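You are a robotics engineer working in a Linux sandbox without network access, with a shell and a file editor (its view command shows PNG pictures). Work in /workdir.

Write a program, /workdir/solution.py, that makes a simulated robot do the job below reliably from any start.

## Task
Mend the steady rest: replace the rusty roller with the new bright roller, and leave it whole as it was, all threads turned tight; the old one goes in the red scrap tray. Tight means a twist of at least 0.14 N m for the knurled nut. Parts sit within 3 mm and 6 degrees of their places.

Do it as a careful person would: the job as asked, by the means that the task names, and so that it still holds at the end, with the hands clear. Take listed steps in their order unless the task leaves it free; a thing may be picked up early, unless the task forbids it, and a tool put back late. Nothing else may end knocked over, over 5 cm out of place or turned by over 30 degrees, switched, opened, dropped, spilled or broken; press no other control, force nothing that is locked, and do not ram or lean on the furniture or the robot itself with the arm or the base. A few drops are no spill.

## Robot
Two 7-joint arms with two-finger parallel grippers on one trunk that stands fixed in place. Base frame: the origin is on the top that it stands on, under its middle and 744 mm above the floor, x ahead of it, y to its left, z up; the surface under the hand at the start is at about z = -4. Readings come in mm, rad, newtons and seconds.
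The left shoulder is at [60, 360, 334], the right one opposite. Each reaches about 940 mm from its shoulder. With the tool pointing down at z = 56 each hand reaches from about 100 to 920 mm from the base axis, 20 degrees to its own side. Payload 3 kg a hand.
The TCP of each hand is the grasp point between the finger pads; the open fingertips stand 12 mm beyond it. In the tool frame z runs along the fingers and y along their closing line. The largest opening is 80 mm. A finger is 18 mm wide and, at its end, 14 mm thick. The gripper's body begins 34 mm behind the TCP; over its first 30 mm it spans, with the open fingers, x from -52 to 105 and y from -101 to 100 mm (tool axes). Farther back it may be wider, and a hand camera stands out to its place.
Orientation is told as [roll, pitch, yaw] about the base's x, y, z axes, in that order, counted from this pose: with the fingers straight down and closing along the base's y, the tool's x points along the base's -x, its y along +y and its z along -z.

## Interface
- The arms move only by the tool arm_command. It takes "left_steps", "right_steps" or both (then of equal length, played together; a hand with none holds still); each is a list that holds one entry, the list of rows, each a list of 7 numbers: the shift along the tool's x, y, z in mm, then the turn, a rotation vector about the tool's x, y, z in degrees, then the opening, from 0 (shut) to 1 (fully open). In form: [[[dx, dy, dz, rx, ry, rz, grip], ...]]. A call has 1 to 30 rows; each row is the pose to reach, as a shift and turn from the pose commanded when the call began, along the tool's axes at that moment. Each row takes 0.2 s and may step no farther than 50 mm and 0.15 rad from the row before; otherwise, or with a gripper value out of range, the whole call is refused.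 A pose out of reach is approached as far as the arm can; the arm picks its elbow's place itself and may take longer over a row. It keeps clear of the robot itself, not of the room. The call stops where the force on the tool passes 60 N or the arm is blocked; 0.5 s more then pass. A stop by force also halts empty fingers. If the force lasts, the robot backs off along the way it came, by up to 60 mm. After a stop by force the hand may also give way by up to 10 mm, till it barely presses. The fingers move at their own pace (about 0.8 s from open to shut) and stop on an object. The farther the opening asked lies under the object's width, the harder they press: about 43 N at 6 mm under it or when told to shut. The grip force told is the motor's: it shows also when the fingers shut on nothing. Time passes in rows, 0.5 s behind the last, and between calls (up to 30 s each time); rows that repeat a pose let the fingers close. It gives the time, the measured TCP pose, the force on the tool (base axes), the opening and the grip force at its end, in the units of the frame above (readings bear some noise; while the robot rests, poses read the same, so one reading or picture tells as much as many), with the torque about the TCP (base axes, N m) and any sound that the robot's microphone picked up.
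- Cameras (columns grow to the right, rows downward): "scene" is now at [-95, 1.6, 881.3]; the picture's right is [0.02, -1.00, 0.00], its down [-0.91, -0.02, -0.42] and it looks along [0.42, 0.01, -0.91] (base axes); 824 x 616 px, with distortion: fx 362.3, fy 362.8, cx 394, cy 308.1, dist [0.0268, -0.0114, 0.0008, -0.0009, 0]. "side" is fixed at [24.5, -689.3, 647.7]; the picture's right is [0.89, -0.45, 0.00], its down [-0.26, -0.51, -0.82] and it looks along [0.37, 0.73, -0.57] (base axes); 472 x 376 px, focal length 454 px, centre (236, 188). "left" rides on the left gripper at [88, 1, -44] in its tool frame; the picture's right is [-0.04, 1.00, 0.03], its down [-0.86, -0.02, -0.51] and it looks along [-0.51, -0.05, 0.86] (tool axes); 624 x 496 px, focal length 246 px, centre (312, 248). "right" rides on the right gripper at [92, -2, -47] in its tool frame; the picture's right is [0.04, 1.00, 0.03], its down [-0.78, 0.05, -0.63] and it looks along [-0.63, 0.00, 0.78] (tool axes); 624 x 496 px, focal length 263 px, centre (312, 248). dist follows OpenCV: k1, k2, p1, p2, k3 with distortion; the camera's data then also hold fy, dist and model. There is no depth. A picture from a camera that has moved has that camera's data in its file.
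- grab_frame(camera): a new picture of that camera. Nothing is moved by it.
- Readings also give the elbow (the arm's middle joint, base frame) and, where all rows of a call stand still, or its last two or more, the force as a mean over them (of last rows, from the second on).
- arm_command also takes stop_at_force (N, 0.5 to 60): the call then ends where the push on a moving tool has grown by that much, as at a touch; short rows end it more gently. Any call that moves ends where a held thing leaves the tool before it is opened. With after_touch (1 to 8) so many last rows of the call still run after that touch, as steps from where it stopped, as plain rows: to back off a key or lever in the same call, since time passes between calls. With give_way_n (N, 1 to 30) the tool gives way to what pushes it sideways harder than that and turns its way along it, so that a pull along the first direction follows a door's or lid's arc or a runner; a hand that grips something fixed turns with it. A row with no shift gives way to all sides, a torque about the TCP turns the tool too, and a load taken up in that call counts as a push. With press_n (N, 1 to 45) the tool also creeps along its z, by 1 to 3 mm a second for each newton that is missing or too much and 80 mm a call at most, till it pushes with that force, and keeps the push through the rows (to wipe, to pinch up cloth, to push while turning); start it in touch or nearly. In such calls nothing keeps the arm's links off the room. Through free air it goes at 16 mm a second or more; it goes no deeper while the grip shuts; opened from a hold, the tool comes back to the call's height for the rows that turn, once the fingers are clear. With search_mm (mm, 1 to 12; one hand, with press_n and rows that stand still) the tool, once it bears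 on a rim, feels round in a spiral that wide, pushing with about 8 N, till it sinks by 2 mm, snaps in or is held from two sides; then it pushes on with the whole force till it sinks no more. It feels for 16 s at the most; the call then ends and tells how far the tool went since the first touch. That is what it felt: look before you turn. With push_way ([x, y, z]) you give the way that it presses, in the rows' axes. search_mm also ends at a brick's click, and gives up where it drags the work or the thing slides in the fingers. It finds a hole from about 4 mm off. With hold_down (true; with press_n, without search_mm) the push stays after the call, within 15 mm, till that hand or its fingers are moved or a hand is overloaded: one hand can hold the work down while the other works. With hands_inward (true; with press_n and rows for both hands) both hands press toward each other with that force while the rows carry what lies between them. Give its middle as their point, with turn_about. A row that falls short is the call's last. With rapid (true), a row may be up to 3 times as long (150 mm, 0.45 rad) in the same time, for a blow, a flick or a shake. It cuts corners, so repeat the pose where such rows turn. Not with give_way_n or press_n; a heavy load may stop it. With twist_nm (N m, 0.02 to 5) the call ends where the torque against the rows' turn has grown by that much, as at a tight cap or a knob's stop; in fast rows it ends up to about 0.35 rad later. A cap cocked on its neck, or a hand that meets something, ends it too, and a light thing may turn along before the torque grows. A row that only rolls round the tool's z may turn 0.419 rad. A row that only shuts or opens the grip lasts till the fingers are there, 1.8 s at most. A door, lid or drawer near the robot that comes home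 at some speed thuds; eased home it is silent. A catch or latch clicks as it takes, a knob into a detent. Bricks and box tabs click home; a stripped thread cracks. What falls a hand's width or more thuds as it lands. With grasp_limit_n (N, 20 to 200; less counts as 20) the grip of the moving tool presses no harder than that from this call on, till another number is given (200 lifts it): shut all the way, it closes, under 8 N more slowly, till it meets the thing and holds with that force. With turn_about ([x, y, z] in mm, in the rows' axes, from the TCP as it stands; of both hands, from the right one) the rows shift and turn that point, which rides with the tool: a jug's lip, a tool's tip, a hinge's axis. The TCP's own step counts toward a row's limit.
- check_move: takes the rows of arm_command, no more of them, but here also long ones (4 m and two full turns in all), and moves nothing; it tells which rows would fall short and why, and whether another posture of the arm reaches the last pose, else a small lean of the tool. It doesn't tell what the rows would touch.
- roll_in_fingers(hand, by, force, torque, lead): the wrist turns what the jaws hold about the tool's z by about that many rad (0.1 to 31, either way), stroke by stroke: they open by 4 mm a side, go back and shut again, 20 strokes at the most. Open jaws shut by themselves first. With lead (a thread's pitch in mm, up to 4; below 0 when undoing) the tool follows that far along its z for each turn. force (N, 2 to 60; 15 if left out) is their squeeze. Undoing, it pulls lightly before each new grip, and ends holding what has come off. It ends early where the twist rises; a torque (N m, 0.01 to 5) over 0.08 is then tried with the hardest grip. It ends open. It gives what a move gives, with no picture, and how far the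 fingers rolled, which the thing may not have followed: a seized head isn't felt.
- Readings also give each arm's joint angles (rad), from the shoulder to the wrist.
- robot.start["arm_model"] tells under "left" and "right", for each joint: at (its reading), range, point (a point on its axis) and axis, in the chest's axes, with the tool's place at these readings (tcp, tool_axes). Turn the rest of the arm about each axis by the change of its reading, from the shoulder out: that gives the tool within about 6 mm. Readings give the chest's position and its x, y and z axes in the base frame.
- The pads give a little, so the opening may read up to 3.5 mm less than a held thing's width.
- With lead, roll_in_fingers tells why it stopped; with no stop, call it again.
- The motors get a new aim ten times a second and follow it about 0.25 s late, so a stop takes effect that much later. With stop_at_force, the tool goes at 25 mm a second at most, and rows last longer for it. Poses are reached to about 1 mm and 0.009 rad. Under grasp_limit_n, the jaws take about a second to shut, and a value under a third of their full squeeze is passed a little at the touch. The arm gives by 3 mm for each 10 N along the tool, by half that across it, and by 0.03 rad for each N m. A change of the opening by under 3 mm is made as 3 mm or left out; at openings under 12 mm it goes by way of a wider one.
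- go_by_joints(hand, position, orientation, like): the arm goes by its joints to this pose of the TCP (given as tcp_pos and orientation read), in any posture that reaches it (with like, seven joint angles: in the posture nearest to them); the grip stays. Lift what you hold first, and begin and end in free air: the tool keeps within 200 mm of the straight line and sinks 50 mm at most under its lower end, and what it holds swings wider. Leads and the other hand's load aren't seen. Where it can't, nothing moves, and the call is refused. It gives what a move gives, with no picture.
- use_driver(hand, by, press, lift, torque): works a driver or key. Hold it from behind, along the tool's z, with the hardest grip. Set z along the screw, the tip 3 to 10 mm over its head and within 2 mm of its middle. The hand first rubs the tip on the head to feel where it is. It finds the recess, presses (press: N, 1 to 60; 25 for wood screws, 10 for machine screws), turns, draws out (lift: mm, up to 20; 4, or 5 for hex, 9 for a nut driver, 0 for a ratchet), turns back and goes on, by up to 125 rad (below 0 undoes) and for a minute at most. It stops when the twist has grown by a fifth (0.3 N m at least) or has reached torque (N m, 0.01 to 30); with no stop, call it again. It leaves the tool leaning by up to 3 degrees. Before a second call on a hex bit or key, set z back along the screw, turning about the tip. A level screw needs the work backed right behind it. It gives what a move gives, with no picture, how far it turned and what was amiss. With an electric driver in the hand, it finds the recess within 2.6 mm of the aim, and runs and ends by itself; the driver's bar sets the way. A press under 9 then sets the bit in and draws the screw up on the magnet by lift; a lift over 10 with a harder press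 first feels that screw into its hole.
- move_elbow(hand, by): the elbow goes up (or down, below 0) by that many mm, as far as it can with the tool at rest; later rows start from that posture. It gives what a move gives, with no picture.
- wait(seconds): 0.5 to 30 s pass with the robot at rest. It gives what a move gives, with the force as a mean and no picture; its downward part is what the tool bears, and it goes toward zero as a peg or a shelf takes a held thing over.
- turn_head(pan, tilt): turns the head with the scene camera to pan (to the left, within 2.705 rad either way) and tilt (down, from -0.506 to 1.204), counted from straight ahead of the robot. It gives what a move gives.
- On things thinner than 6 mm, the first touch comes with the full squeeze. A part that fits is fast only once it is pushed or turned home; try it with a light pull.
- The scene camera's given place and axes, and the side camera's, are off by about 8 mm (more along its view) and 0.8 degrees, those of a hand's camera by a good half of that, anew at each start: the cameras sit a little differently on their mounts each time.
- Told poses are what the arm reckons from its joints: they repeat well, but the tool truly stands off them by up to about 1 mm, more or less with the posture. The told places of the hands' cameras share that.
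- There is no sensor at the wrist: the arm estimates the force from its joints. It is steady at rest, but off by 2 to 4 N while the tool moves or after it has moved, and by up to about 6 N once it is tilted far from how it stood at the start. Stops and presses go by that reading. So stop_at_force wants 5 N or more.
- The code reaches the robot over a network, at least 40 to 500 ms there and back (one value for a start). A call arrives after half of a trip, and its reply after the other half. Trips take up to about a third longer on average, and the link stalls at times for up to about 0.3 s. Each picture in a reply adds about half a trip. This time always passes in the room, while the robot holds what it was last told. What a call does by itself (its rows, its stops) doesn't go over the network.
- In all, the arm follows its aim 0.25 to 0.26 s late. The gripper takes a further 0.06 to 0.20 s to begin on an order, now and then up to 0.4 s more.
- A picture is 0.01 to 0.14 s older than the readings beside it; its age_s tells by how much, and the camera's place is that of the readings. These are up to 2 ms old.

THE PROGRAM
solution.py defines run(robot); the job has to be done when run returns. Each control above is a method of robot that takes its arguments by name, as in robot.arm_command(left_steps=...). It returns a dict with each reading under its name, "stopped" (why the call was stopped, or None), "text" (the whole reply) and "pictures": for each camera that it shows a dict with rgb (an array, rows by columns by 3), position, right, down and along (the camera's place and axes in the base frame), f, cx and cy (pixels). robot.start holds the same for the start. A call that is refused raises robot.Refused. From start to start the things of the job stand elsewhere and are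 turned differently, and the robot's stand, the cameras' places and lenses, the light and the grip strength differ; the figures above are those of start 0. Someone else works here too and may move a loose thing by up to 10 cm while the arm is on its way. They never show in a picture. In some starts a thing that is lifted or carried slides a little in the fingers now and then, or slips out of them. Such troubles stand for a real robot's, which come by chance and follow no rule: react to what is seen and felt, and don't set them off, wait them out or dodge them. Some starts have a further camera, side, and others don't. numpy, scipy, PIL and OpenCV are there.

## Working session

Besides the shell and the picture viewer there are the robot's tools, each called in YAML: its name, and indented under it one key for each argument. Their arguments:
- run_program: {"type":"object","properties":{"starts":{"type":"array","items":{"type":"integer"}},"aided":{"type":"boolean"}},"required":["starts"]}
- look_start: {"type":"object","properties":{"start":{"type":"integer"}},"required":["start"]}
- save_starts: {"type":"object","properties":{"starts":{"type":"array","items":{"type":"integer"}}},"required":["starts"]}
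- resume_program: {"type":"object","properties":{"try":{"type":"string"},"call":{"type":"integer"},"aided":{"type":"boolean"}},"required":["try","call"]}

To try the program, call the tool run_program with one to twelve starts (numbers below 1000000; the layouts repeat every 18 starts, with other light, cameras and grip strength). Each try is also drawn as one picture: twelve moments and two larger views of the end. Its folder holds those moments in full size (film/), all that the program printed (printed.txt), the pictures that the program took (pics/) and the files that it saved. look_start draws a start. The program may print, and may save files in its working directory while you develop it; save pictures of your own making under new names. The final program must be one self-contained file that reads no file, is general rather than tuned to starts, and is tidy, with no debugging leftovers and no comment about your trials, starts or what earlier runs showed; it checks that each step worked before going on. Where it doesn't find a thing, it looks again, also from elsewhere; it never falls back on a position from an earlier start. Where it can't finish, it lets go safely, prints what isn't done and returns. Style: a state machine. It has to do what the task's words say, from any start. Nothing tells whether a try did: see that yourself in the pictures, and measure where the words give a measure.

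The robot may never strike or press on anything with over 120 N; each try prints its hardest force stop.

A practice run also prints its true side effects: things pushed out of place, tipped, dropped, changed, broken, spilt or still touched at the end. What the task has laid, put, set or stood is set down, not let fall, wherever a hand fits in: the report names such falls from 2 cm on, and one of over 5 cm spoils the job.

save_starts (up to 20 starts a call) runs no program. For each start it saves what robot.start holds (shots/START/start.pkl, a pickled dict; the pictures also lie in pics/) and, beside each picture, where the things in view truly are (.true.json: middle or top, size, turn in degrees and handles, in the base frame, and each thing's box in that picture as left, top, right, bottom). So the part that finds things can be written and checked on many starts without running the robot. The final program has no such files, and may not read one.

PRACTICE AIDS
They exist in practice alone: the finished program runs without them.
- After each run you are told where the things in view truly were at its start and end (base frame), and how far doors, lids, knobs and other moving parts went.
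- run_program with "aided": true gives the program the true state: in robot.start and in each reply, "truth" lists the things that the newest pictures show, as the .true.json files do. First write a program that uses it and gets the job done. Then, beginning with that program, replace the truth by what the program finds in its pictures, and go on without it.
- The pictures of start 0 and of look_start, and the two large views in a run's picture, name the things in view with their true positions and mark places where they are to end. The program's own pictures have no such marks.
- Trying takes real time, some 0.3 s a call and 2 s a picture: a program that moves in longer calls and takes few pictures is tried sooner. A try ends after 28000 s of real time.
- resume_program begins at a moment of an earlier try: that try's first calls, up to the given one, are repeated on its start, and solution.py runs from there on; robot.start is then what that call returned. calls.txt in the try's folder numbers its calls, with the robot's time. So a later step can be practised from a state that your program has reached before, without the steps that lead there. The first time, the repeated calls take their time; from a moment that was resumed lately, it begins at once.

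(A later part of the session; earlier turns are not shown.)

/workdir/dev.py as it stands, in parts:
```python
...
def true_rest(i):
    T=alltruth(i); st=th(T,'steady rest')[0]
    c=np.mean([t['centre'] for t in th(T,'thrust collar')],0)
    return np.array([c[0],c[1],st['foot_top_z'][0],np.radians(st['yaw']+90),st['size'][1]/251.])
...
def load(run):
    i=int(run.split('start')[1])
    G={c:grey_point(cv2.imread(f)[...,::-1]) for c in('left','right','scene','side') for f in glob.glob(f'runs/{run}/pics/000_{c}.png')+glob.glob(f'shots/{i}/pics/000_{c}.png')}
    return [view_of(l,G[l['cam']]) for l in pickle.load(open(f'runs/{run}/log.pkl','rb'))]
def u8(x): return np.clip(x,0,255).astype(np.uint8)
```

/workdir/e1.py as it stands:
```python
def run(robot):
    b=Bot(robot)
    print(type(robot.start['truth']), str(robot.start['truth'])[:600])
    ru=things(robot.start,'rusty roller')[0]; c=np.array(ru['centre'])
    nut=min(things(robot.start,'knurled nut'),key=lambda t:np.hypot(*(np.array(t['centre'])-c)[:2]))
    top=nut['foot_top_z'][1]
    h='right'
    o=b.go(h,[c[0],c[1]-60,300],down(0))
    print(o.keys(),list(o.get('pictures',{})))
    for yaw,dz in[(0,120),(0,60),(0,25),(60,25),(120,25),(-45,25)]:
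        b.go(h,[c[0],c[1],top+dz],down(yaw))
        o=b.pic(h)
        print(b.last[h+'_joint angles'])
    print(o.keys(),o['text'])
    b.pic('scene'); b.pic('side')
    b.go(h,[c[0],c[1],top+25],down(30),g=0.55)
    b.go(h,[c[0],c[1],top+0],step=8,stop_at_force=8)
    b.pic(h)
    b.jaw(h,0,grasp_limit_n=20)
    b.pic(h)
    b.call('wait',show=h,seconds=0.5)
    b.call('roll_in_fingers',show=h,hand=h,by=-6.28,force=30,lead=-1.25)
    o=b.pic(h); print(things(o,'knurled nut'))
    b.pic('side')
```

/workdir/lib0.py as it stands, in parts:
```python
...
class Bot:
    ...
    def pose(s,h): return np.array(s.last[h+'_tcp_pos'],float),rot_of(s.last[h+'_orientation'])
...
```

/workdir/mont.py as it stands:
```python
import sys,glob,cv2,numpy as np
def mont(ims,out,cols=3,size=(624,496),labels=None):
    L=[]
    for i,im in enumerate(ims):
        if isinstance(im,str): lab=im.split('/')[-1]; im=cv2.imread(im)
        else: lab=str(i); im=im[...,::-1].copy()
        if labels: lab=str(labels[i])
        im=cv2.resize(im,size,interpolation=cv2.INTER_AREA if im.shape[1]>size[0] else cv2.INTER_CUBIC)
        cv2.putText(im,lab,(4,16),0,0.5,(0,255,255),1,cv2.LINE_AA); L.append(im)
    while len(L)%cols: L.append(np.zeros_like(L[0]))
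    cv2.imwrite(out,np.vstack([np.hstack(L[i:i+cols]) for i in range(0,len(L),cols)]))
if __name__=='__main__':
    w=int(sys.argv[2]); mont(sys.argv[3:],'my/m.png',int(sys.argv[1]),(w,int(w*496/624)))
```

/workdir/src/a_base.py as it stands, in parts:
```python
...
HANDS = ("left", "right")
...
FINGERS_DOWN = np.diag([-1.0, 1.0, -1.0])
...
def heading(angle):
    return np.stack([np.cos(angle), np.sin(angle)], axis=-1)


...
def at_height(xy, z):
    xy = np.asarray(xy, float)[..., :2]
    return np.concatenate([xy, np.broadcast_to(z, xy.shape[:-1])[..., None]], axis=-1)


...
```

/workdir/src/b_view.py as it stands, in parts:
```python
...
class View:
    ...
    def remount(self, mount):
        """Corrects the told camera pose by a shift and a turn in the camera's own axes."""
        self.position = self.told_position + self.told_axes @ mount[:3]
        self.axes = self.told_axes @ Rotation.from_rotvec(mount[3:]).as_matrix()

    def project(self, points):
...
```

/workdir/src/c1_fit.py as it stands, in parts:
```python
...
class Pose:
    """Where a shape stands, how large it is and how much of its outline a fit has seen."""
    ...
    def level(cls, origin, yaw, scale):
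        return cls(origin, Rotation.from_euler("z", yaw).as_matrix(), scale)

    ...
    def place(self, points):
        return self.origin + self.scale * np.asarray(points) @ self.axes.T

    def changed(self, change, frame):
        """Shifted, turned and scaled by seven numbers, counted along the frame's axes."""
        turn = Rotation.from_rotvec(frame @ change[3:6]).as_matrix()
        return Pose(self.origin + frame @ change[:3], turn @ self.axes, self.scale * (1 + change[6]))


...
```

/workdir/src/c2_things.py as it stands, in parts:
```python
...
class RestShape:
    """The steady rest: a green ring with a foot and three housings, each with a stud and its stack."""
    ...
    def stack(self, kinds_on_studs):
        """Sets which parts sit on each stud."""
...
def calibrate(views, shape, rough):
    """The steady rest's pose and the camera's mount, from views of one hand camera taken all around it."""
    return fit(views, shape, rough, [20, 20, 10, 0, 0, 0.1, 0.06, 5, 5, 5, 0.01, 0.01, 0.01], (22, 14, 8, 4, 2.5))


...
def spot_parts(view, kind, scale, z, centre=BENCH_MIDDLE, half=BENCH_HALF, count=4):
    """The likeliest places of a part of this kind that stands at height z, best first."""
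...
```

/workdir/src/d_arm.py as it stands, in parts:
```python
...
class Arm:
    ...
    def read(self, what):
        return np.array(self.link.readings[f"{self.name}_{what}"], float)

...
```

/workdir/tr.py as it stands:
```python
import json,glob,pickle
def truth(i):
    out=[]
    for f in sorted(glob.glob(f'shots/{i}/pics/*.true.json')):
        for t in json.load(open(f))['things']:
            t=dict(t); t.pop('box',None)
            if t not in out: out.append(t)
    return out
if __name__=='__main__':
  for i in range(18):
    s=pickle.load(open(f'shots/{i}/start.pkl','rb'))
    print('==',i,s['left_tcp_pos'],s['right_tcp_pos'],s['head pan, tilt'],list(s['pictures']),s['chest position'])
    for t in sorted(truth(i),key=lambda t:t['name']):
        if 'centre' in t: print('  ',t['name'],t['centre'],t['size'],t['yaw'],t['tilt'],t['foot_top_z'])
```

View /workdir/start0/pics/000_scene.png

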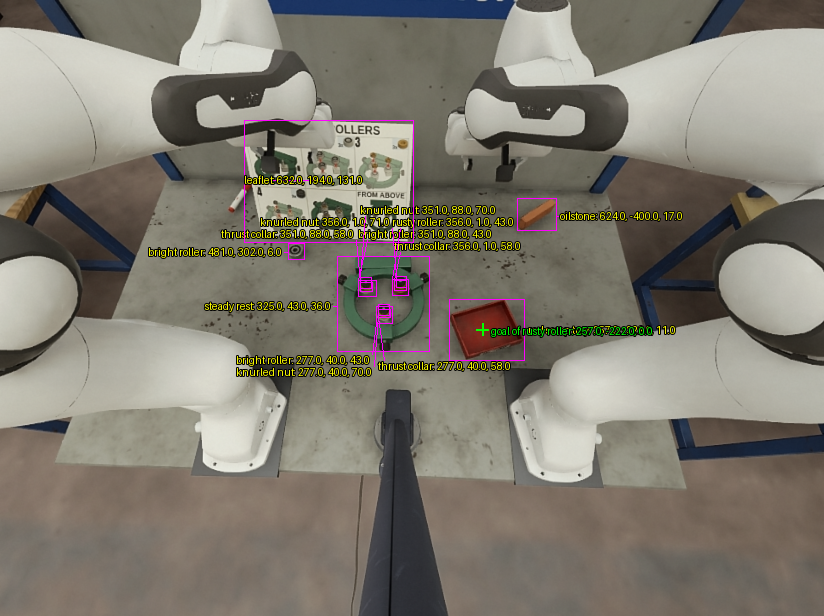

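```bash
cd /workdir && ls runs && ls runs/012_start1 runs/012_start1/pics && python3 tr.py | head -40 && cat lib0.py e3.py e4.py | head -220
```

```text
004_start0
005_start0
006_start0
007_start0
008_start0
009_start0
010_start15
011_start0
012_start1
012_start11
012_start14
012_start17
012_start2
012_start6
runs/012_start1:
calls.txt
film
film.png
log.pkl
pics
printed.txt
solution.py

runs/012_start1/pics:
000_left.json
000_left.png
000_right.json
000_right.png
000_scene.json
000_scene.png
000_side.json
000_side.png
006_scene.json
006_scene.png
011_left.json
011_left.png
014_left.json
014_left.png
018_left.json
018_left.png
022_left.json
022_left.png
026_left.json
026_left.png
034_right.json
034_right.png
038_right.json
038_right.png
041_right.json
041_right.png
045_right.json
045_right.png
049_right.json
049_right.png
== 0 [485.9, 233.3, 344.2] [498.3, -180.4, 323.6] [0.024, 1.136] ['scene', 'right', 'left', 'side'] [-0.2, 0.1, 333.9]
   bright roller [277.0, 40.0, 43.0] [43.0, 43.0, 19.0] -87.0 0 [33.0, 52.0]
   bright roller [481.0, 302.0, 6.0] [43.0, 43.0, 19.0] -124.0 0 [-4.0, 16.0]
   bright roller [351.0, 88.0, 43.0] [43.0, 43.0, 19.0] -87.0 0 [33.0, 52.0]
   knurled nut [277.0, 40.0, 70.0] [26.0, 26.0, 14.0] -87.0 0 [63.0, 77.0]
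   knurled nut [356.0, 1.0, 71.0] [26.0, 26.0, 14.0] -140.0 0 [64.0, 78.0]
   knurled nut [351.0, 88.0, 70.0] [26.0, 26.0, 14.0] -87.0 0 [63.0, 77.0]
   leaflet [632.0, 194.0, 131.0] [428.0, 196.0, 270.0] -91.0 0 [-4.0, 267.0]
   oilstone [624.0, -400.0, 17.0] [124.0, 41.0, 22.0] -53.0 90 [-4.0, 37.0]
   red scrap tray [257.0, -222.0, 11.0] [151.0, 119.0, 30.0] -71.0 0 [-4.0, 26.0]
   rusty roller [356.0, 1.0, 43.0] [43.0, 43.0, 19.0] -87.0 0 [33.0, 52.0]
   steady rest [325.0, 43.0, 36.0] [252.0, 269.0, 79.0] -87.0 0 [-4.0, 75.0]
   thrust collar [277.0, 40.0, 58.0] [30.0, 30.0, 11.0] -87.0 0 [52.0, 63.0]
   thrust collar [356.0, 1.0, 58.0] [30.0, 30.0, 11.0] -87.0 0 [52.0, 63.0]
   thrust collar [351.0, 88.0, 58.0] [30.0, 30.0, 11.0] -87.0 0 [52.0, 63.0]
== 1 [503.5, 307.6, 253.7] [587.2, -175.0, 285.0] [-0.087, 1.103] ['scene', 'right', 'left', 'side'] [0.0, -0.1, 334.1]
   bright roller [311.0, 64.0, 38.0] [38.0, 38.0, 17.0] -101.0 0 [29.0, 47.0]
   bright roller [323.0, 262.0, 6.0] [38.0, 38.0, 17.0] 26.0 0 [-3.0, 14.0]
   bright roller [385.0, 89.0, 38.0] [38.0, 38.0, 17.0] -101.0 0 [29.0, 47.0]
   knurled nut [311.0, 64.0, 63.0] [23.0, 23.0, 12.0] -101.0 0 [56.0, 69.0]
   knurled nut [369.0, 13.0, 63.0] [23.0, 23.0, 12.0] 71.0 0 [57.0, 69.0]
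   knurled nut [385.0, 89.0, 63.0] [23.0, 23.0, 12.0] -101.0 0 [56.0, 69.0]
   leaflet [648.0, 104.0, 141.0] [455.0, 209.0, 287.0] -95.0 0 [-3.0, 284.0]
   marker pen [719.0, 531.0, 6.0] [135.0, 20.0, 19.0] -78.0 0 [-3.0, 16.0]
   oilstone [678.0, -497.0, 9.0] [126.0, 42.0, 23.0] -50.0 0 [-3.0, 20.0]
   red scrap tray [315.0, -237.0, 11.0] [157.0, 115.0, 29.0] -101.0 0 [-3.0, 26.0]
   rusty roller [369.0, 13.0, 38.0] [38.0, 38.0, 17.0] -101.0 0 [29.0, 47.0]
   steady rest [352.0, 56.0, 32.0] [223.0, 238.0, 70.0] -101.0 0 [-3.0, 67.0]
   thrust collar [311.0, 64.0, 51.0] [27.0, 27.0, 10.0] -101.0 0 [47.0, 56.0]
   thrust collar [369.0, 13.0, 51.0] [27.0, 27.0, 10.0] -101.0 0 [47.0, 56.0]
   thrust collar [385.0, 89.0, 51.0] [27.0, 27.0, 10.0] -101.0 0 [47.0, 56.0]
== 2 [548.9, 110.6, 263.3] [517.5, -339.2, 272.4] [-0.157, 1.063] ['scene', 'right', 'left', 'side'] [-0.1, 0.1, 334.1]
   bright roller [207.0, 0.0, 39.0] [43.0, 43.0, 19.0] -88.0 0 [30.0, 49.0]
   bright roller [164.0, 143.0, 3.0] [43.0, 43.0, 19.0] 95.0 0 [-7.0, 13.0]
   bright roller [281.0, 45.0, 39.0] [43.0, 43.0, 19.0] -88.0 0 [30.0, 49.0]
   knurled nut [207.0, 0.0, 67.0] [26.0, 26.0, 14.0] -88.0 0 [60.0, 74.0]
   knurled nut [284.0, -42.0, 68.0] [26.0, 26.0, 14.0] 100.0 0 [61.0, 75.0]
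   knurled nut [281.0, 45.0, 67.0] [26.0, 26.0, 14.0] -88.0 0 [60.0, 74.0]
   leaflet [563.0, 1.0, 126.0] [419.0, 192.0, 265.0] -84.0 0 [-7.0, 258.0]
   marker pen [505.0, 399.0, 2.0] [144.0, 22.0, 17.0] -95.0 0 [-7.0, 10.0]
import pickle, numpy as np
from scipy.spatial.transform import Rotation as Rot
R0=np.diag([-1.,1,-1])
def rot_of(o): return Rot.from_euler('xyz',o).as_matrix()@R0
def down(yaw,pitch=0): return Rot.from_euler('xyz',[0,pitch,yaw],degrees=True).as_matrix()@R0
class Bot:
    def __init__(s,robot):
        s.r=robot; s.last=robot.start; s.grip={h:min(1,s.last[h+'_opening']/80) if s.last[h+'_gripper_force']<3 else 0 for h in('left','right')}; s.n=0; s.log=[]
    def call(s,name,show=None,**kw):
        out=getattr(s.r,name)(**kw)
        if 'left_tcp_pos' in out: s.last=out
        if show: s.show(show,name)
        return out
    def show(s,h,tag=''):
        o=s.last
        extra=[l for l in o['text'].split('\n') if not l.startswith(('left','right','chest','head','time_s'))]
        print(tag,'t',o['time_s'],o[h+'_tcp_pos'],o[h+'_orientation'],'F',o[h+'_force'],'T',o[h+'_wrist_torque'],'op',o[h+'_opening'],o[h+'_gripper_force'],[e[:170] for e in extra])
    def pose(s,h): return np.array(s.last[h+'_tcp_pos'],float),rot_of(s.last[h+'_orientation'])
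    def go(s,h,p,R=None,g=None,step=40,show=True,**kw):
        p0,Rc=s.pose(h)
        if R is None: R=Rc
        if g is not None: s.grip[h]=g
        d=Rc.T@(np.array(p,float)-p0); rv=Rot.from_matrix(Rc.T@R).as_rotvec()
        a=np.linalg.norm(rv)
        if a>0.3:
            q=s.last[h+'_joint angles'][6]; sg=1 if h=='right' else -1
            alt=rv*(1-2*np.pi/a)
            if abs(q+sg*alt[2]+.785)<abs(q+sg*rv[2]+.785): rv=alt
            if np.linalg.norm(rv)>3:
                s.go(h,p0,Rc@Rot.from_rotvec(rv*0.4).as_matrix(),show=False); return s.go(h,p,R,g,step,show,**kw)
        n=int(max(1,np.ceil(np.linalg.norm(d)/step),np.ceil(np.linalg.norm(rv)/0.14)))
        rows=[[*map(float,d*k/n),*map(float,np.degrees(rv)*k/n),s.grip[h]] for k in range(1,n+1)]
        return s.call('arm_command',show=h if show else None,**{h+'_steps':[rows]},**kw)
    def rows(s,h,rows,**kw):
        s.grip[h]=rows[-1][6]
        return s.call('arm_command',show=h,**{h+'_steps':[[list(map(float,r)) for r in rows]]},**kw)
    def jaw(s,h,g,**kw): return s.rows(h,[[0,0,0,0,0,0,g]],**kw)
    def pic(s,c,tag=''):
        o=s.r.grab_frame(camera=c)
        p=o['pictures'][c]
        s.log.append(dict(tag=tag,cam=c,pic=p,st={k:v for k,v in s.last.items() if k not in('pictures',)},truth=o.get('truth')))
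        pickle.dump(s.log,open('log.pkl','wb'))
        return o
def things(o,name): return [t for t in o['truth'] if t['name']==name and 'centre' in t]
def run(robot):
    b=Bot(robot); h='left'
    def tr(n): 
        o=b.pic(h); print('   ',[(t['centre'],t['yaw'],t['tilt']) for t in things(o,n) if np.hypot(t['centre'][0]-277,t['centre'][1]-40)>5 and np.hypot(t['centre'][0]-351,t['centre'][1]-88)>5])
    b.go(h,[440,302,200],down(0),g=0.8); tr('bright roller')
    b.go(h,[481,302,60]); tr('bright roller')
    b.go(h,[481,302,14],step=8,stop_at_force=8)
    b.jaw(h,0,grasp_limit_n=200); tr('bright roller')
    b.go(h,[481,302,110]); 
    b.go(h,[356.5,2,105],down(-60)); tr('bright roller')
    b.go(h,[356.5,2,50],step=3,stop_at_force=8); tr('bright roller')
    if b.pose(h)[0][2]>54:
        b.rows(h,[[0,0,0,0,0,0,0]]*15,press_n=12,search_mm=3); tr('bright roller')
        b.rows(h,[[0,0,0,0,0,0,0]]*10,press_n=12); tr('bright roller')
    b.jaw(h,0.7); tr('bright roller')
    b.go(h,[356.5,2,120]); b.go(h,[356.5,350,220],down(0))
    h='right'
    b.go(h,[420,-230,60],down(30),g=0.6)
    b.go(h,[423,-230,10.5],step=8,stop_at_force=8)
    b.jaw(h,0); tr('thrust collar')
    b.go(h,[423,-230,110]); tr('thrust collar')
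    b.go(h,[358,1,100]); tr('thrust collar')
    b.go(h,[358,1,60],step=3,stop_at_force=8); tr('thrust collar')
    if b.pose(h)[0][2]>68:
        b.rows(h,[[0,0,0,0,0,0,0]]*15,press_n=12,search_mm=3); tr('thrust collar')
    b.jaw(h,0.6); tr('thrust collar')
    b.go(h,[358,1,110]);b.go(h,[421,-149,110]); b.go(h,[421,-149,40])
    b.go(h,[421,-149,10.5],step=8,stop_at_force=8)
    b.jaw(h,0); tr('knurled nut')
    b.go(h,[421,-149,110]); b.go(h,[355.5,1,100]); tr('knurled nut')
    b.go(h,[355.5,1,80],step=2,stop_at_force=6); tr('knurled nut')
    b.rows(h,[[0,0,0,0,0,0,0]]*8,press_n=6); tr('knurled nut')
    for k in range(5):
        o=b.call('roll_in_fingers',show=h,hand=h,by=31,force=30,lead=1.25,torque=0.25)
        tr('knurled nut')
        if o['stopped']: break
    b.grip[h]=0.6
    b.go(h,b.pose(h)[0]+[0,0,40])
import time
def run(robot):
    b=Bot(robot)
    for h,sg in(('left',1),('right',-1)):
        p,R=b.pose(h); b.go(h,[400,p[1],330])
    b.pic('scene');b.pic('side')
    b.go('left',[330,680,300],down(0)); print(b.last['left_joint angles'])
    b.pic('scene');b.pic('side')
    def chk(h,way):
        p0,Rc=b.pose(h)
        rows=[[*map(float,Rc.T@(np.array(p)-p0)),*map(float,Rot.from_matrix(Rc.T@R).as_rotvec(degrees=True)),0.8] for p,R in way]
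        t=time.time(); o=robot.check_move(**{h+'_steps':[rows]}); 
        return '%.1f '%(time.time()-t)+o['text'].replace('\n',' | ')[:420],o
    for h in('right','left'):
        for yaw in(-135,-90,-45,0,45,90,135):
            t,o=chk(h,[([350,200,200],down(yaw)),([53,208,130],down(yaw)),([53,208,8],down(yaw))])
            print(h,yaw,t)
    print({k:v for k,v in o.items() if k not in('text','truth')})
    b.call('wait',show='left',seconds=0.5)Traceback (most recent call last):
  File "/workdir/tr.py", line 14, in <module>
    if 'centre' in t: print('  ',t['name'],t['centre'],t['size'],t['yaw'],t['tilt'],t['foot_top_z'])
                      ~~~~~^^^^^^^^^^^^^^^^^^^^^^^^^^^^^^^^^^^^^^^^^^^^^^^^^^^^^^^^^^^^^^^^^^^^^^^^^
BrokenPipeError: [Errno 32] Broken pipe
```

```bash
cd /workdir && cat > t5.py <<'EOF'
from dev import *
ims=[];labs=[]
for run in ['004_start0','006_start0','008_start0','009_start0']:
    try: V=load(run)
    except Exception as e: print(run,e); continue
    for k,v in enumerate(V):
        if v.cam in HANDS:
            ims.append(u8(v.rgb)); labs.append(f'{run[:3]}:{k} {v.cam} z{v.tool[0][2]:.0f} op{v.tool[2]:.0f}')
print(len(ims))
mont(ims[:36],'my/m.png',6,(312,248),labs[:36])
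EOF
python3 t5.py
```

```text
48
```

View /workdir/my/m.png

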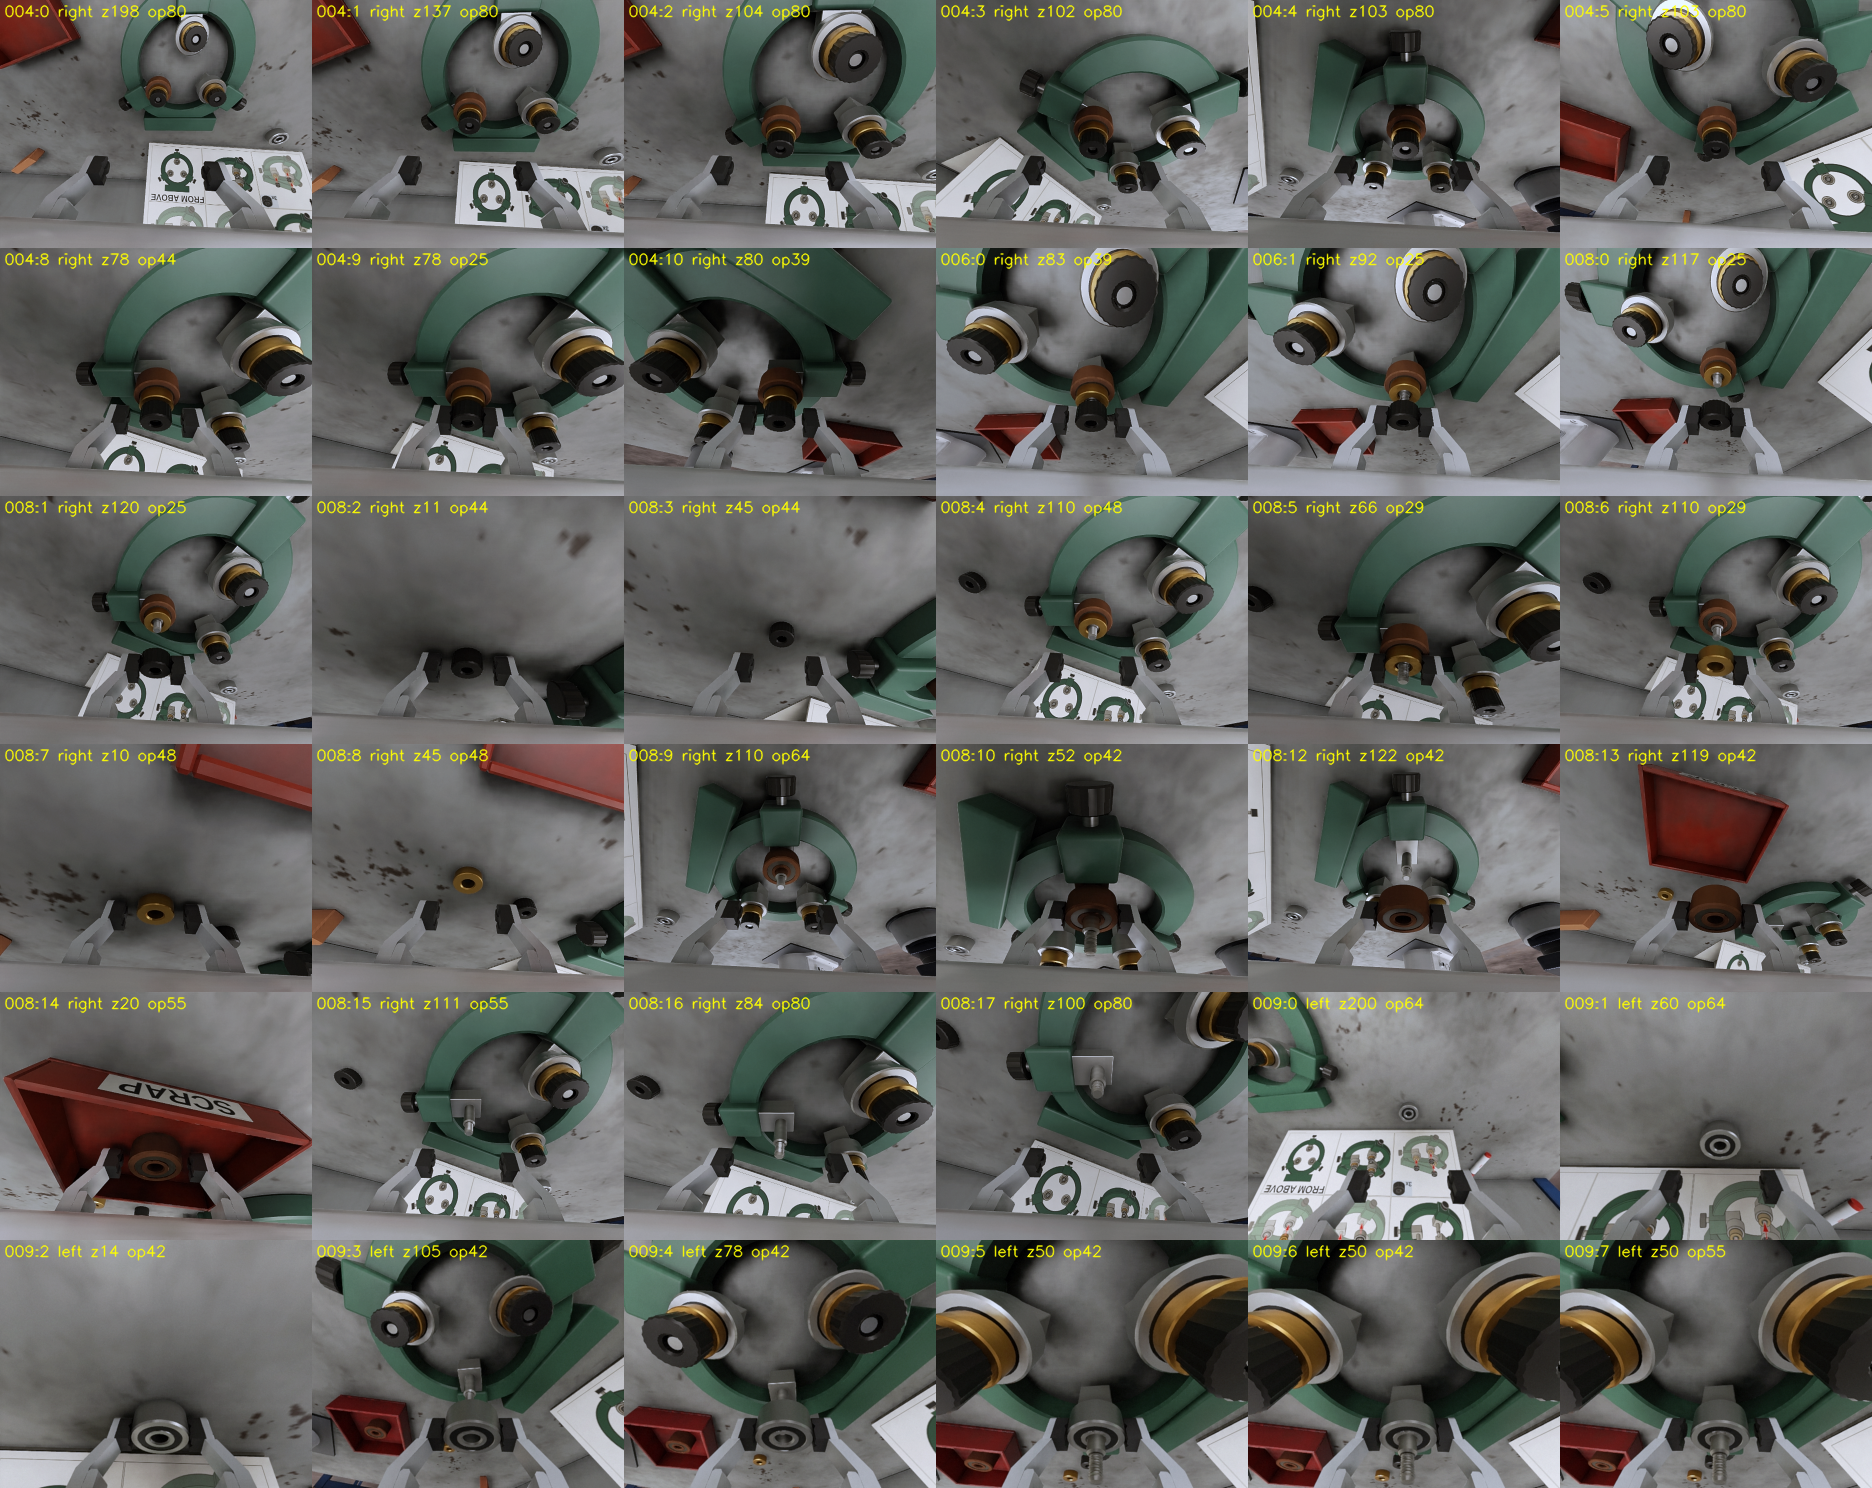

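```bash
cd /workdir && cat >> dev.py <<'EOF'
def overlay(v,kind,pose,size=70,zoom=3,extra=()):
    c=v.project(pose.place([[0,0,kind.height/2]]))[0]
    M=np.array([[zoom,0,-(c[0]-size)*zoom+zoom/2-.5],[0,zoom,-(c[1]-size)*zoom+zoom/2-.5]])
    im=cv2.warpAffine(u8(255*(v.rgb/255)**0.7),M,(2*size*zoom,2*size*zoom),flags=cv2.INTER_CUBIC)
    for ps,col in [(pose,(255,0,0))]+[(e,(0,120,255)) for e in extra]:
        for r,z in[(kind.radius,0),(kind.radius,kind.height),(6,kind.height)]:
            for p in v.project(ps.place(at_height(r*heading(np.linspace(0,6.283,30)),z))):
                q=M@[*p,1]; cv2.circle(im,(int(round(q[0])),int(round(q[1]))),1,col,-1)
    return im
EOF
cat > t6.py <<'EOF'
from dev import *
V={r[:3]:load(r) for r in ['004_start0','006_start0','008_start0','009_start0']}
tr=true_rest(0); S=RestShape(); g=Pose.level(tr[:3],tr[3],tr[4])
f,mR=calibrate(V['004'][:6],S,g); print(f.origin,f.scale,f.support,mR.round(3))
S.stack([[],STACK,STACK])
f2,mL=fit([V['009'][k] for k in(0,3,4)],S,f,[.5,.5,.5,0,0,.01,0,5,5,5,.01,.01,.01],(14,8,4,2.5)); print(f2.origin,f2.support,mL.round(3))
for r in V.values():
    for v in r:
        if v.cam in HANDS: v.remount(mR if v.cam=='right' else mL)
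s=f.scale; z=f.origin[2]
ims=[];labs=[]
K=dict(NUT=NUT,COLLAR=COLLAR,RUSTY=RUSTY,BRIGHT=BRIGHT)
for r,k,n,dz in[('008',2,'NUT',0),('008',3,'NUT',0),('008',4,'NUT',0),('008',7,'COLLAR',0),('008',8,'COLLAR',0),('008',13,'COLLAR',0),('008',14,'RUSTY',4),('009',3,'RUSTY',4),('009',0,'BRIGHT',0),('009',1,'BRIGHT',0),('009',2,'BRIGHT',0)]:
    v=V[r][k]; t=time.time()
    c=spot_parts(v,K[n],s,z+dz,v.tool[0],250)
    p=fit([v],K[n],c[0],[4,4])[0]
    print(r,k,n,[(x.origin[:2].round(0).tolist(),round(float(x.support),2)) for x in c],p.origin.round(1),round(p.support,2),round(time.time()-t,2))
    ims.append(overlay(v,K[n],p)); labs.append(f'{r}:{k}')
for r,k,n in[('006',1,'NUT'),('008',0,'NUT'),('008',1,'NUT'),('008',6,'COLLAR'),('008',12,'RUSTY'),('008',13,'RUSTY'),('009',2,'BRIGHT'),('009',3,'BRIGHT'),('009',4,'BRIGHT'),('009',8,'COLLAR'),('009',9,'COLLAR'),('009',10,'COLLAR'),('009',14,'NUT')]:
    v=V[r][k]; kind=K[n]; tcp,ax,op=v.tool
    g=Pose(tcp+ax[:,2]*(kind.height*s+(3 if n=='COLLAR' else 0)),ax@FINGERS_DOWN,s)
    out=[]
    for sp in([4,1,4],[4,1,4,0,.1]):
        p=fit([v],kind,g,sp,(12,6,3),ax)[0]
        out+=[((p.place([0,0,kind.height])-tcp)@ax).round(1),round(np.degrees(p.tilt),1),round(p.support,2)]
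    print(r,k,n,*out)
    ims.append(overlay(v,kind,p)); labs.append(f'{r}:{k}')
mont(ims,'my/m.png',6,(320,320),labs)
EOF
python3 t6.py
```

```text
[327.48865415  42.72299943  -8.74113206] 1.063516016455089 0.8220675944333996 [ 5.590e-01 -2.210e+00 -3.502e+00 -3.000e-03 -1.000e-03 -1.000e-03]
[327.99503542  42.39063342  -8.73784537] 0.7844827586206896 [ 1.554e+00 -2.700e+00 -2.028e+00  2.000e-03 -3.000e-03  6.000e-03]
008 2 NUT [([388.0, -62.0], 0.52), ([412.0, -155.0], 0.5), ([430.0, -145.0], 0.49), ([410.0, 22.0], 0.49)] [388.3 -60.5  -8.7] 0.31 0.05
008 3 NUT [([417.0, -152.0], 0.67), ([636.0, 43.0], 0.61), ([402.0, -5.0], 0.56), ([360.0, 20.0], 0.5)] [ 419.7 -149.6   -8.7] 1.0 0.04
008 4 NUT [([441.0, -17.0], 0.71), ([417.0, -144.0], 0.69), ([261.0, 27.0], 0.68), ([286.0, 84.0], 0.64)] [442.7 -13.7  -8.7] 0.34 0.05
008 7 COLLAR [([425.0, -227.0], 0.65)] [ 429.2 -225.1   -8.7] 0.37 0.04
008 8 COLLAR [([422.0, -230.0], 0.73)] [ 419.6 -230.9   -8.7] 1.0 0.04
008 13 COLLAR [([414.0, -229.0], 0.66)] [ 418.5 -229.3   -8.7] 1.0 0.04
008 14 RUSTY [([256.0, -222.0], 0.5), ([232.0, -288.0], 0.36), ([272.0, -282.0], 0.35)] [ 256.4 -221.9   -4.7] 0.72 0.04
009 3 RUSTY [([258.0, -219.0], 0.63), ([264.0, -189.0], 0.44)] [ 258.2 -219.4   -4.7] 0.66 0.04
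009 0 BRIGHT [([482.0, 301.0], 0.8), ([690.0, 364.0], 0.47), ([563.0, 52.0], 0.45), ([662.0, 324.0], 0.45)] [481.2 301.7  -8.7] 1.0 0.04
009 1 BRIGHT [([480.0, 302.0], 0.74), ([731.0, 198.0], 0.45), ([599.0, 470.0], 0.42), ([635.0, 368.0], 0.41)] [481.3 301.6  -8.7] 1.0 0.05
009 2 BRIGHT [([480.0, 302.0], 0.46), ([488.0, 365.0], 0.46), ([473.0, 358.0], 0.37), ([558.0, 329.0], 0.36)] [480.6 302.7  -8.7] 1.0 0.04
006 1 NUT [14.8 -0.4 -6.8] 0.9 0.24 [12.3 -0.3 -3.6] 13.9 0.57
008 0 NUT [ 7.3 -0.2 -0.5] 0.9 0.7 [10.1 -0.  -2.2] 11.1 0.52
008 1 NUT [ 8.7 -0.  -1.4] 0.4 0.37 [10.   0.  -1.7] 12.1 0.54
008 6 COLLAR [-6.5  0.3  6.3] 0.2 0.59 [-5.7  0.1  6. ] 3.1 0.55
008 12 RUSTY [ 6.5 -0.2 -2.5] 0.3 0.21 [ 8.8 -1.  -4.4] 4.7 0.25
008 13 RUSTY [ 7.  -0.  -2.7] 0.2 0.21 [ 7.9 -0.  -3.8] 4.0 0.17
009 2 BRIGHT [-3.7 -0.7  1. ] 0.1 0.27 [-0.3 -0.3 -0.8] 3.1 0.19
009 3 BRIGHT [-11.9  -0.8   7.6] 0.3 0.14 [-9.6 -0.2  7. ] 8.4 0.53
009 4 BRIGHT [-2.6 -0.3  5.1] 0.2 0.53 [-9.4 -0.6  6.7] 8.8 0.47
009 8 COLLAR [-1.   0.1  3. ] 0.2 0.54 [-0.7  0.1  2.7] 0.6 0.54
009 9 COLLAR [-0.2  0.1  2.6] 0.2 0.5 [-0.9  0.1  3.4] 1.8 0.54
009 10 COLLAR [-9.2 -0.1  9.5] 0.3 0.39 [-6.  -0.2  7.4] 7.1 0.7
009 14 NUT [-0.7  0.2  6.3] 0.1 0.96 [3.7 0.1 2.7] 3.4 0.74
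```

View /workdir/my/m.png

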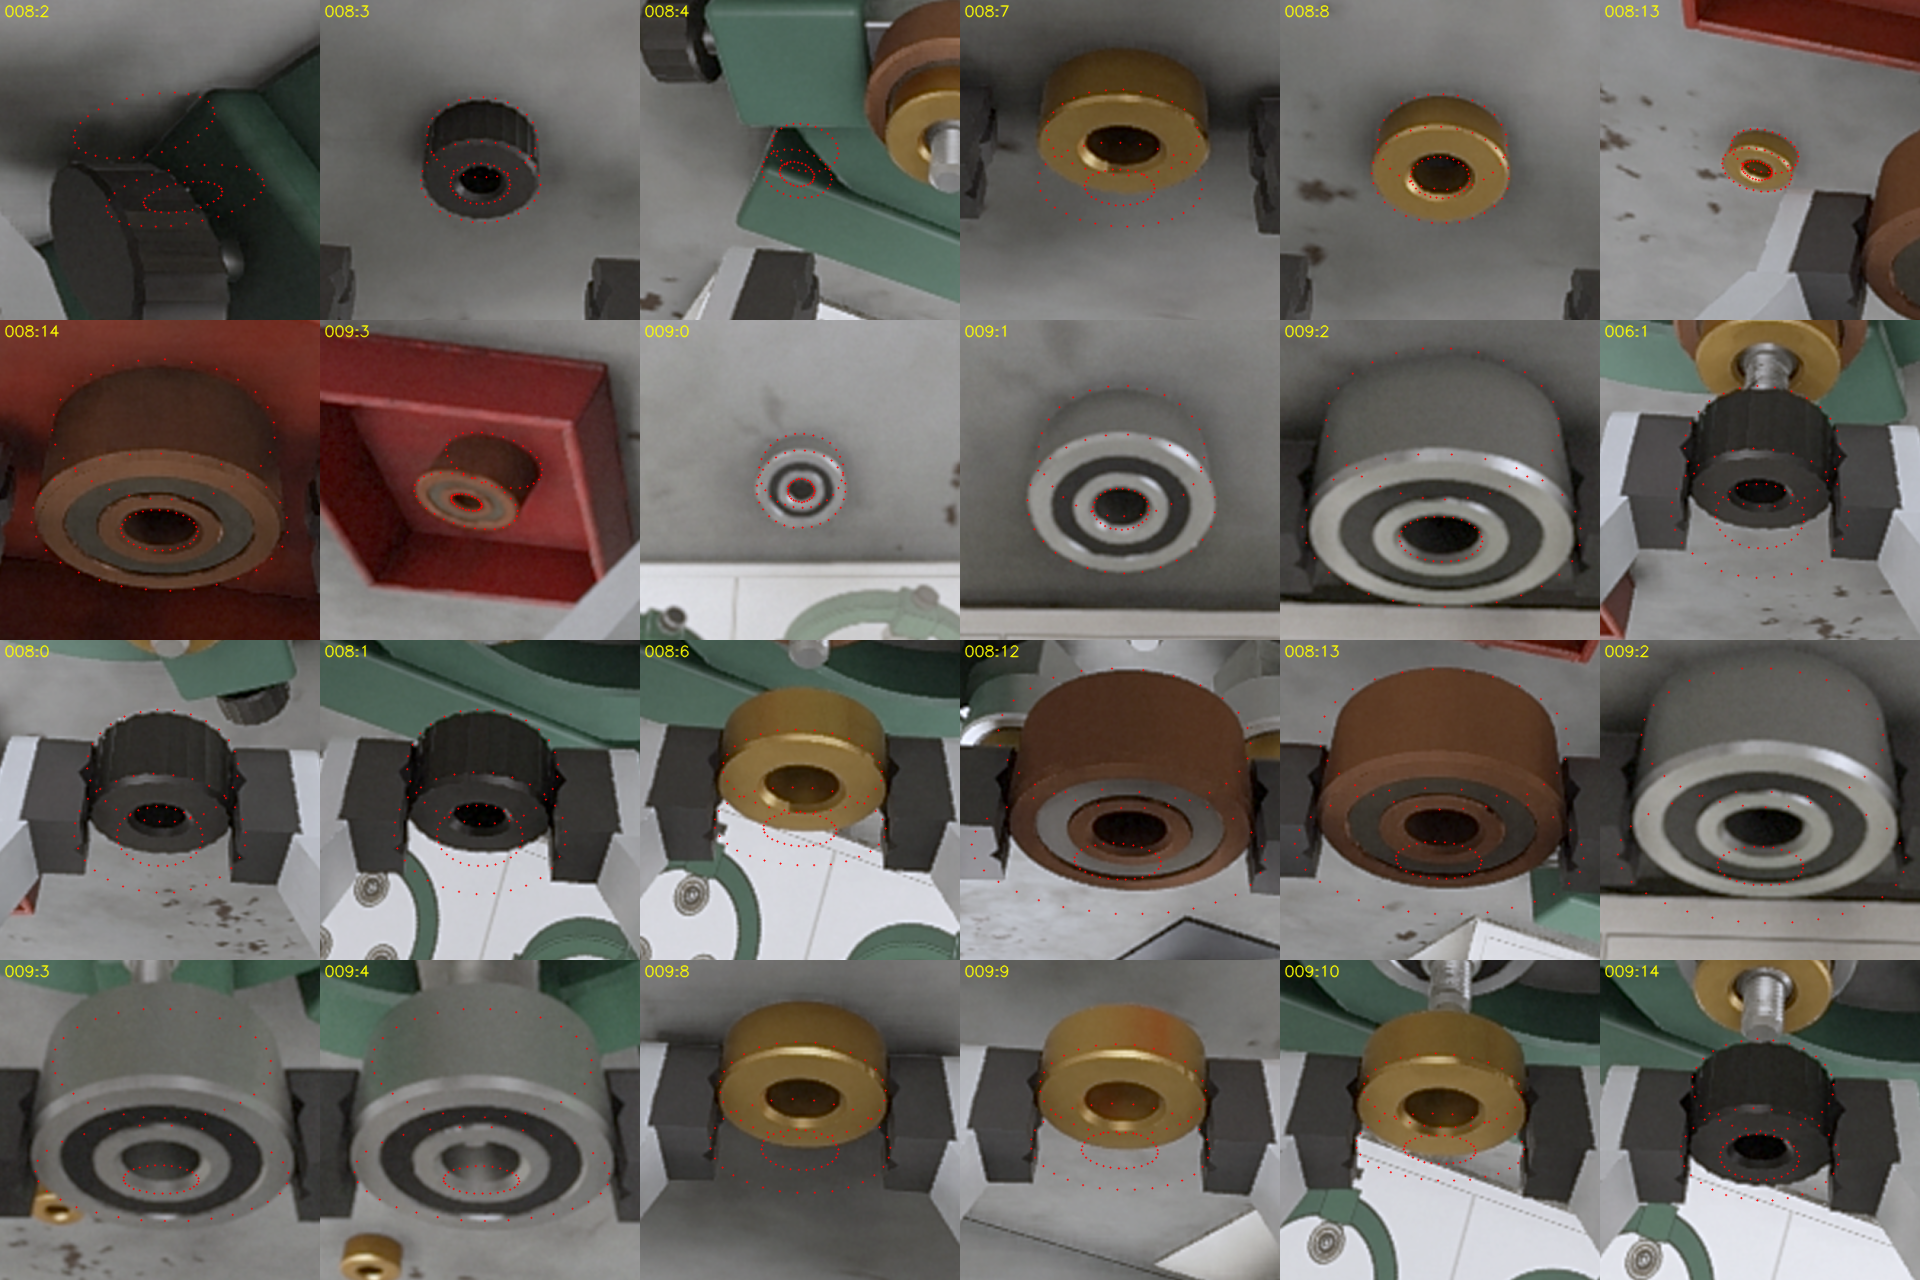

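```bash
cd /workdir && grep -n "roll_in" e1.py e2.py e5.py; cat e5.py; cut -c1-260 runs/011_start0/printed.txt | tail -25
python3 - <<'EOF'
import re
s=open('t6.py').read()
s=s.replace("f,mR=calibrate(V['004'][:6],S,g)","f,mR=fit(V['004'][:6],S,g,[20,20,.01,0,0,.1,.06,5,5,5,.01,.01,.01],(22,14,8,4,2.5))")
s=s.replace("p=fit([v],kind,g,sp,(12,6,3),ax)[0]","p=max((fit([v],kind,g.changed(np.array([0,0,d,0,0,0,0]),ax),sp,(8,4,2.5),ax)[0] for d in(0,-3,3,6)),key=lambda p:p.support)")
s=s.replace("for sp in([4,1,4],[4,1,4,0,.1])","for sp in([1,1,4],[4,1,4,0,.1])")
open('t6.py','w').write(s)
EOF
python3 t6.py
```

```text
e1.py:22:    b.call('roll_in_fingers',show=h,hand=h,by=-6.28,force=30,lead=-1.25)
e5.py:16:    o=b.call('roll_in_fingers',show=h,hand=h,by=3,force=30,lead=1.3,torque=0.2); tr()
def run(robot):
    b=Bot(robot); h='right'
    def tr(n='knurled nut'): 
        o=b.pic(h); print('   ',[(t['centre'][2],t['yaw']) for t in things(o,n)],[(t['centre'],t['yaw']) for t in things(o,'steady rest')])
    def ramp(n):
        b.call('arm_command',right_steps=[[[0,0,0,0,0,0,0]]],grasp_limit_n=200); T=[b.last['right_wrist_torque'][2]]; y0=b.last['right_orientation'][2]
        for k in range(n):
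            o=b.call('arm_command',right_steps=[[[0,0,0,0,0,2,0],[0,0,0,0,0,4,0]]]); T.append(o['right_wrist_torque'][2])
            ex=[l for l in o['text'].split('\n') if not l.startswith(('left','right','chest','head','time_s'))]
            if ex: print(k,ex)
            if k%5==4: tr()
        print(T,np.degrees(o['right_orientation'][2]-y0))
        b.grip[h]=.6; b.call('arm_command',right_steps=[[[0,0,0,0,0,0,.6]]])
    tr(); ramp(15); tr()
    b.go(h,[355,1,120],show=False); b.go(h,[350.5,88,120],down(120),show=False); b.go(h,[350.5,88,77],step=6,stop_at_force=8,show=False)
    o=b.call('roll_in_fingers',show=h,hand=h,by=3,force=30,lead=1.3,torque=0.2); tr()
    ramp(10); tr()
    b.go(h,[350.5,88,140],show=False)
    [(70.0, -87.0), (70.0, -168.0), (70.0, -87.0)] [([324.0, 43.0, 36.0], -87.0)]
    [(70.0, -87.0), (70.0, -168.0), (70.0, -87.0)] [([324.0, 43.0, 36.0], -87.0)]
    [(70.0, -87.0), (70.0, -168.0), (70.0, -87.0)] [([324.0, 43.0, 36.0], -87.0)]
    [(70.0, -87.0), (70.0, -168.0), (70.0, -87.0)] [([324.0, 43.0, 36.0], -87.0)]
[0.21, 0.53, 0.4, 0.4, 0.45, 0.57, 0.62, 0.49, 0.7, 0.55, 0.4, 0.45, 0.48, 0.65, 0.39, 0.52] -58.9573571189617
    [(70.0, -87.0), (70.0, -168.0), (70.0, -87.0)] [([324.0, 43.0, 36.0], -87.0)]
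roll_in_fingers t 543.5 [350.4, 88.4, 76.9] [0.0, -0.005, 1.984] F [-1.7, -1.4, 1.0] T [0.19, -0.32, 0.06] op 38.9 0.1 ['fingers rolled: 0.035', 'strokes: 2', 'stopped: the twist at the wrist rose to the torque asked for']
    [(70.0, -87.0), (70.0, -168.0), (70.0, -84.0)] [([324.0, 43.0, 36.0], -87.0)]
    [(70.0, -87.0), (70.0, -168.0), (70.0, -87.0)] [([324.0, 43.0, 36.0], -87.0)]
    [(70.0, -87.0), (70.0, -168.0), (70.0, -87.0)] [([324.0, 43.0, 36.0], -87.0)]
[0.03, 0.78, 0.56, 0.45, 0.53, 0.51, 0.48, 0.47, 0.49, 0.4, 0.61] -39.018425848409066
    [(70.0, -87.0), (70.0, -168.0), (70.0, -87.0)] [([324.0, 43.0, 36.0], -87.0)]
[327.5016645   42.70541933  -4.00002627] 1.0634792524719716 0.821285140562249 [ 4.040e-01  7.600e-01 -7.193e+00 -3.000e-03 -1.000e-03 -1.000e-03]
[327.95229013  42.41375597  -4.04478609] 0.7755102040816326 [ 1.275e+00 -3.100e-01 -6.052e+00  3.000e-03 -2.000e-03  6.000e-03]
008 2 NUT [([388.0, -62.0], 0.52), ([412.0, -155.0], 0.5), ([430.0, -145.0], 0.49), ([410.0, 22.0], 0.49)] [388.5 -60.7  -4. ] 0.31 0.05
008 3 NUT [([417.0, -152.0], 0.67), ([402.0, -5.0], 0.56), ([360.0, 20.0], 0.5), ([571.0, -41.0], 0.45)] [ 419.7 -149.6   -4. ] 1.0 0.05
008 4 NUT [([441.0, -17.0], 0.71), ([417.0, -144.0], 0.69), ([261.0, 27.0], 0.68), ([286.0, 84.0], 0.64)] [442.7 -13.7  -4. ] 0.34 0.04
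008 7 COLLAR [([425.0, -227.0], 0.65)] [ 429.2 -225.1   -4. ] 0.37 0.04
008 8 COLLAR [([422.0, -230.0], 0.73)] [ 419.6 -230.9   -4. ] 1.0 0.04
008 13 COLLAR [([414.0, -229.0], 0.66)] [ 418.7 -229.1   -4. ] 1.0 0.04
008 14 RUSTY [([256.0, -222.0], 0.5), ([232.0, -288.0], 0.36), ([272.0, -282.0], 0.35)] [ 256.4 -222.    -0. ] 0.72 0.04
009 3 RUSTY [([258.0, -219.0], 0.63), ([264.0, -189.0], 0.44)] [ 258.3 -219.    -0. ] 0.66 0.04
009 0 BRIGHT [([480.0, 301.0], 0.79), ([690.0, 364.0], 0.47), ([662.0, 325.0], 0.45), ([558.0, 358.0], 0.44)] [481.1 301.8  -4. ] 1.0 0.05
009 1 BRIGHT [([480.0, 302.0], 0.75), ([635.0, 368.0], 0.41), ([717.0, 203.0], 0.39), ([690.0, 209.0], 0.39)] [481.2 301.5  -4. ] 1.0 0.05
009 2 BRIGHT [([480.0, 302.0], 0.46), ([473.0, 358.0], 0.37), ([558.0, 328.0], 0.36)] [480.4 302.7  -4. ] 1.0 0.04
006 1 NUT [-1.6 -0.1  3. ] 0.9 1.0 [-1.8 -0.1  2.8] 2.1 1.0
008 0 NUT [-1.5  0.1  2.4] 0.9 1.0 [-1.8  0.1  2.5] 1.4 1.0
008 1 NUT [-1.6  0.2  3. ] 0.4 1.0 [-2.   0.2  3.2] 1.4 1.0
008 6 COLLAR [0.9 0.1 5. ] 0.2 1.0 [0.9 0.1 5.1] 0.6 1.0
008 12 RUSTY [-1.3  0.6  1. ] 0.3 0.99 [-1.8  0.6  1.4] 0.8 1.0
008 13 RUSTY [-0.9  0.4  1.1] 0.2 1.0 [-1.4  0.4  1.4] 0.8 1.0
009 2 BRIGHT [ 0.5  0.2 -1. ] 0.1 1.0 [ 0.2  0.2 -0.8] 0.5 1.0
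009 3 BRIGHT [ 0.6  0.2 -0.7] 0.3 1.0 [ 0.5  0.2 -0.6] 0.3 1.0
009 4 BRIGHT [ 0.3 -0.3 -0.7] 0.2 1.0 [-0.1 -0.3 -0.5] 0.5 1.0
009 8 COLLAR [1.7 0.2 4.9] 0.2 1.0 [2.  0.2 4.8] 0.6 1.0
009 9 COLLAR [1.5 0.1 5.3] 0.2 1.0 [1.7 0.1 5.2] 0.4 1.0
009 10 COLLAR [ 1.8 -0.3  5.2] 0.3 0.96 [ 2.2 -0.3  4.9] 0.6 0.96
009 14 NUT [-0.5  0.2  1.5] 0.1 1.0 [-0.8  0.2  1.7] 0.1 1.0
```

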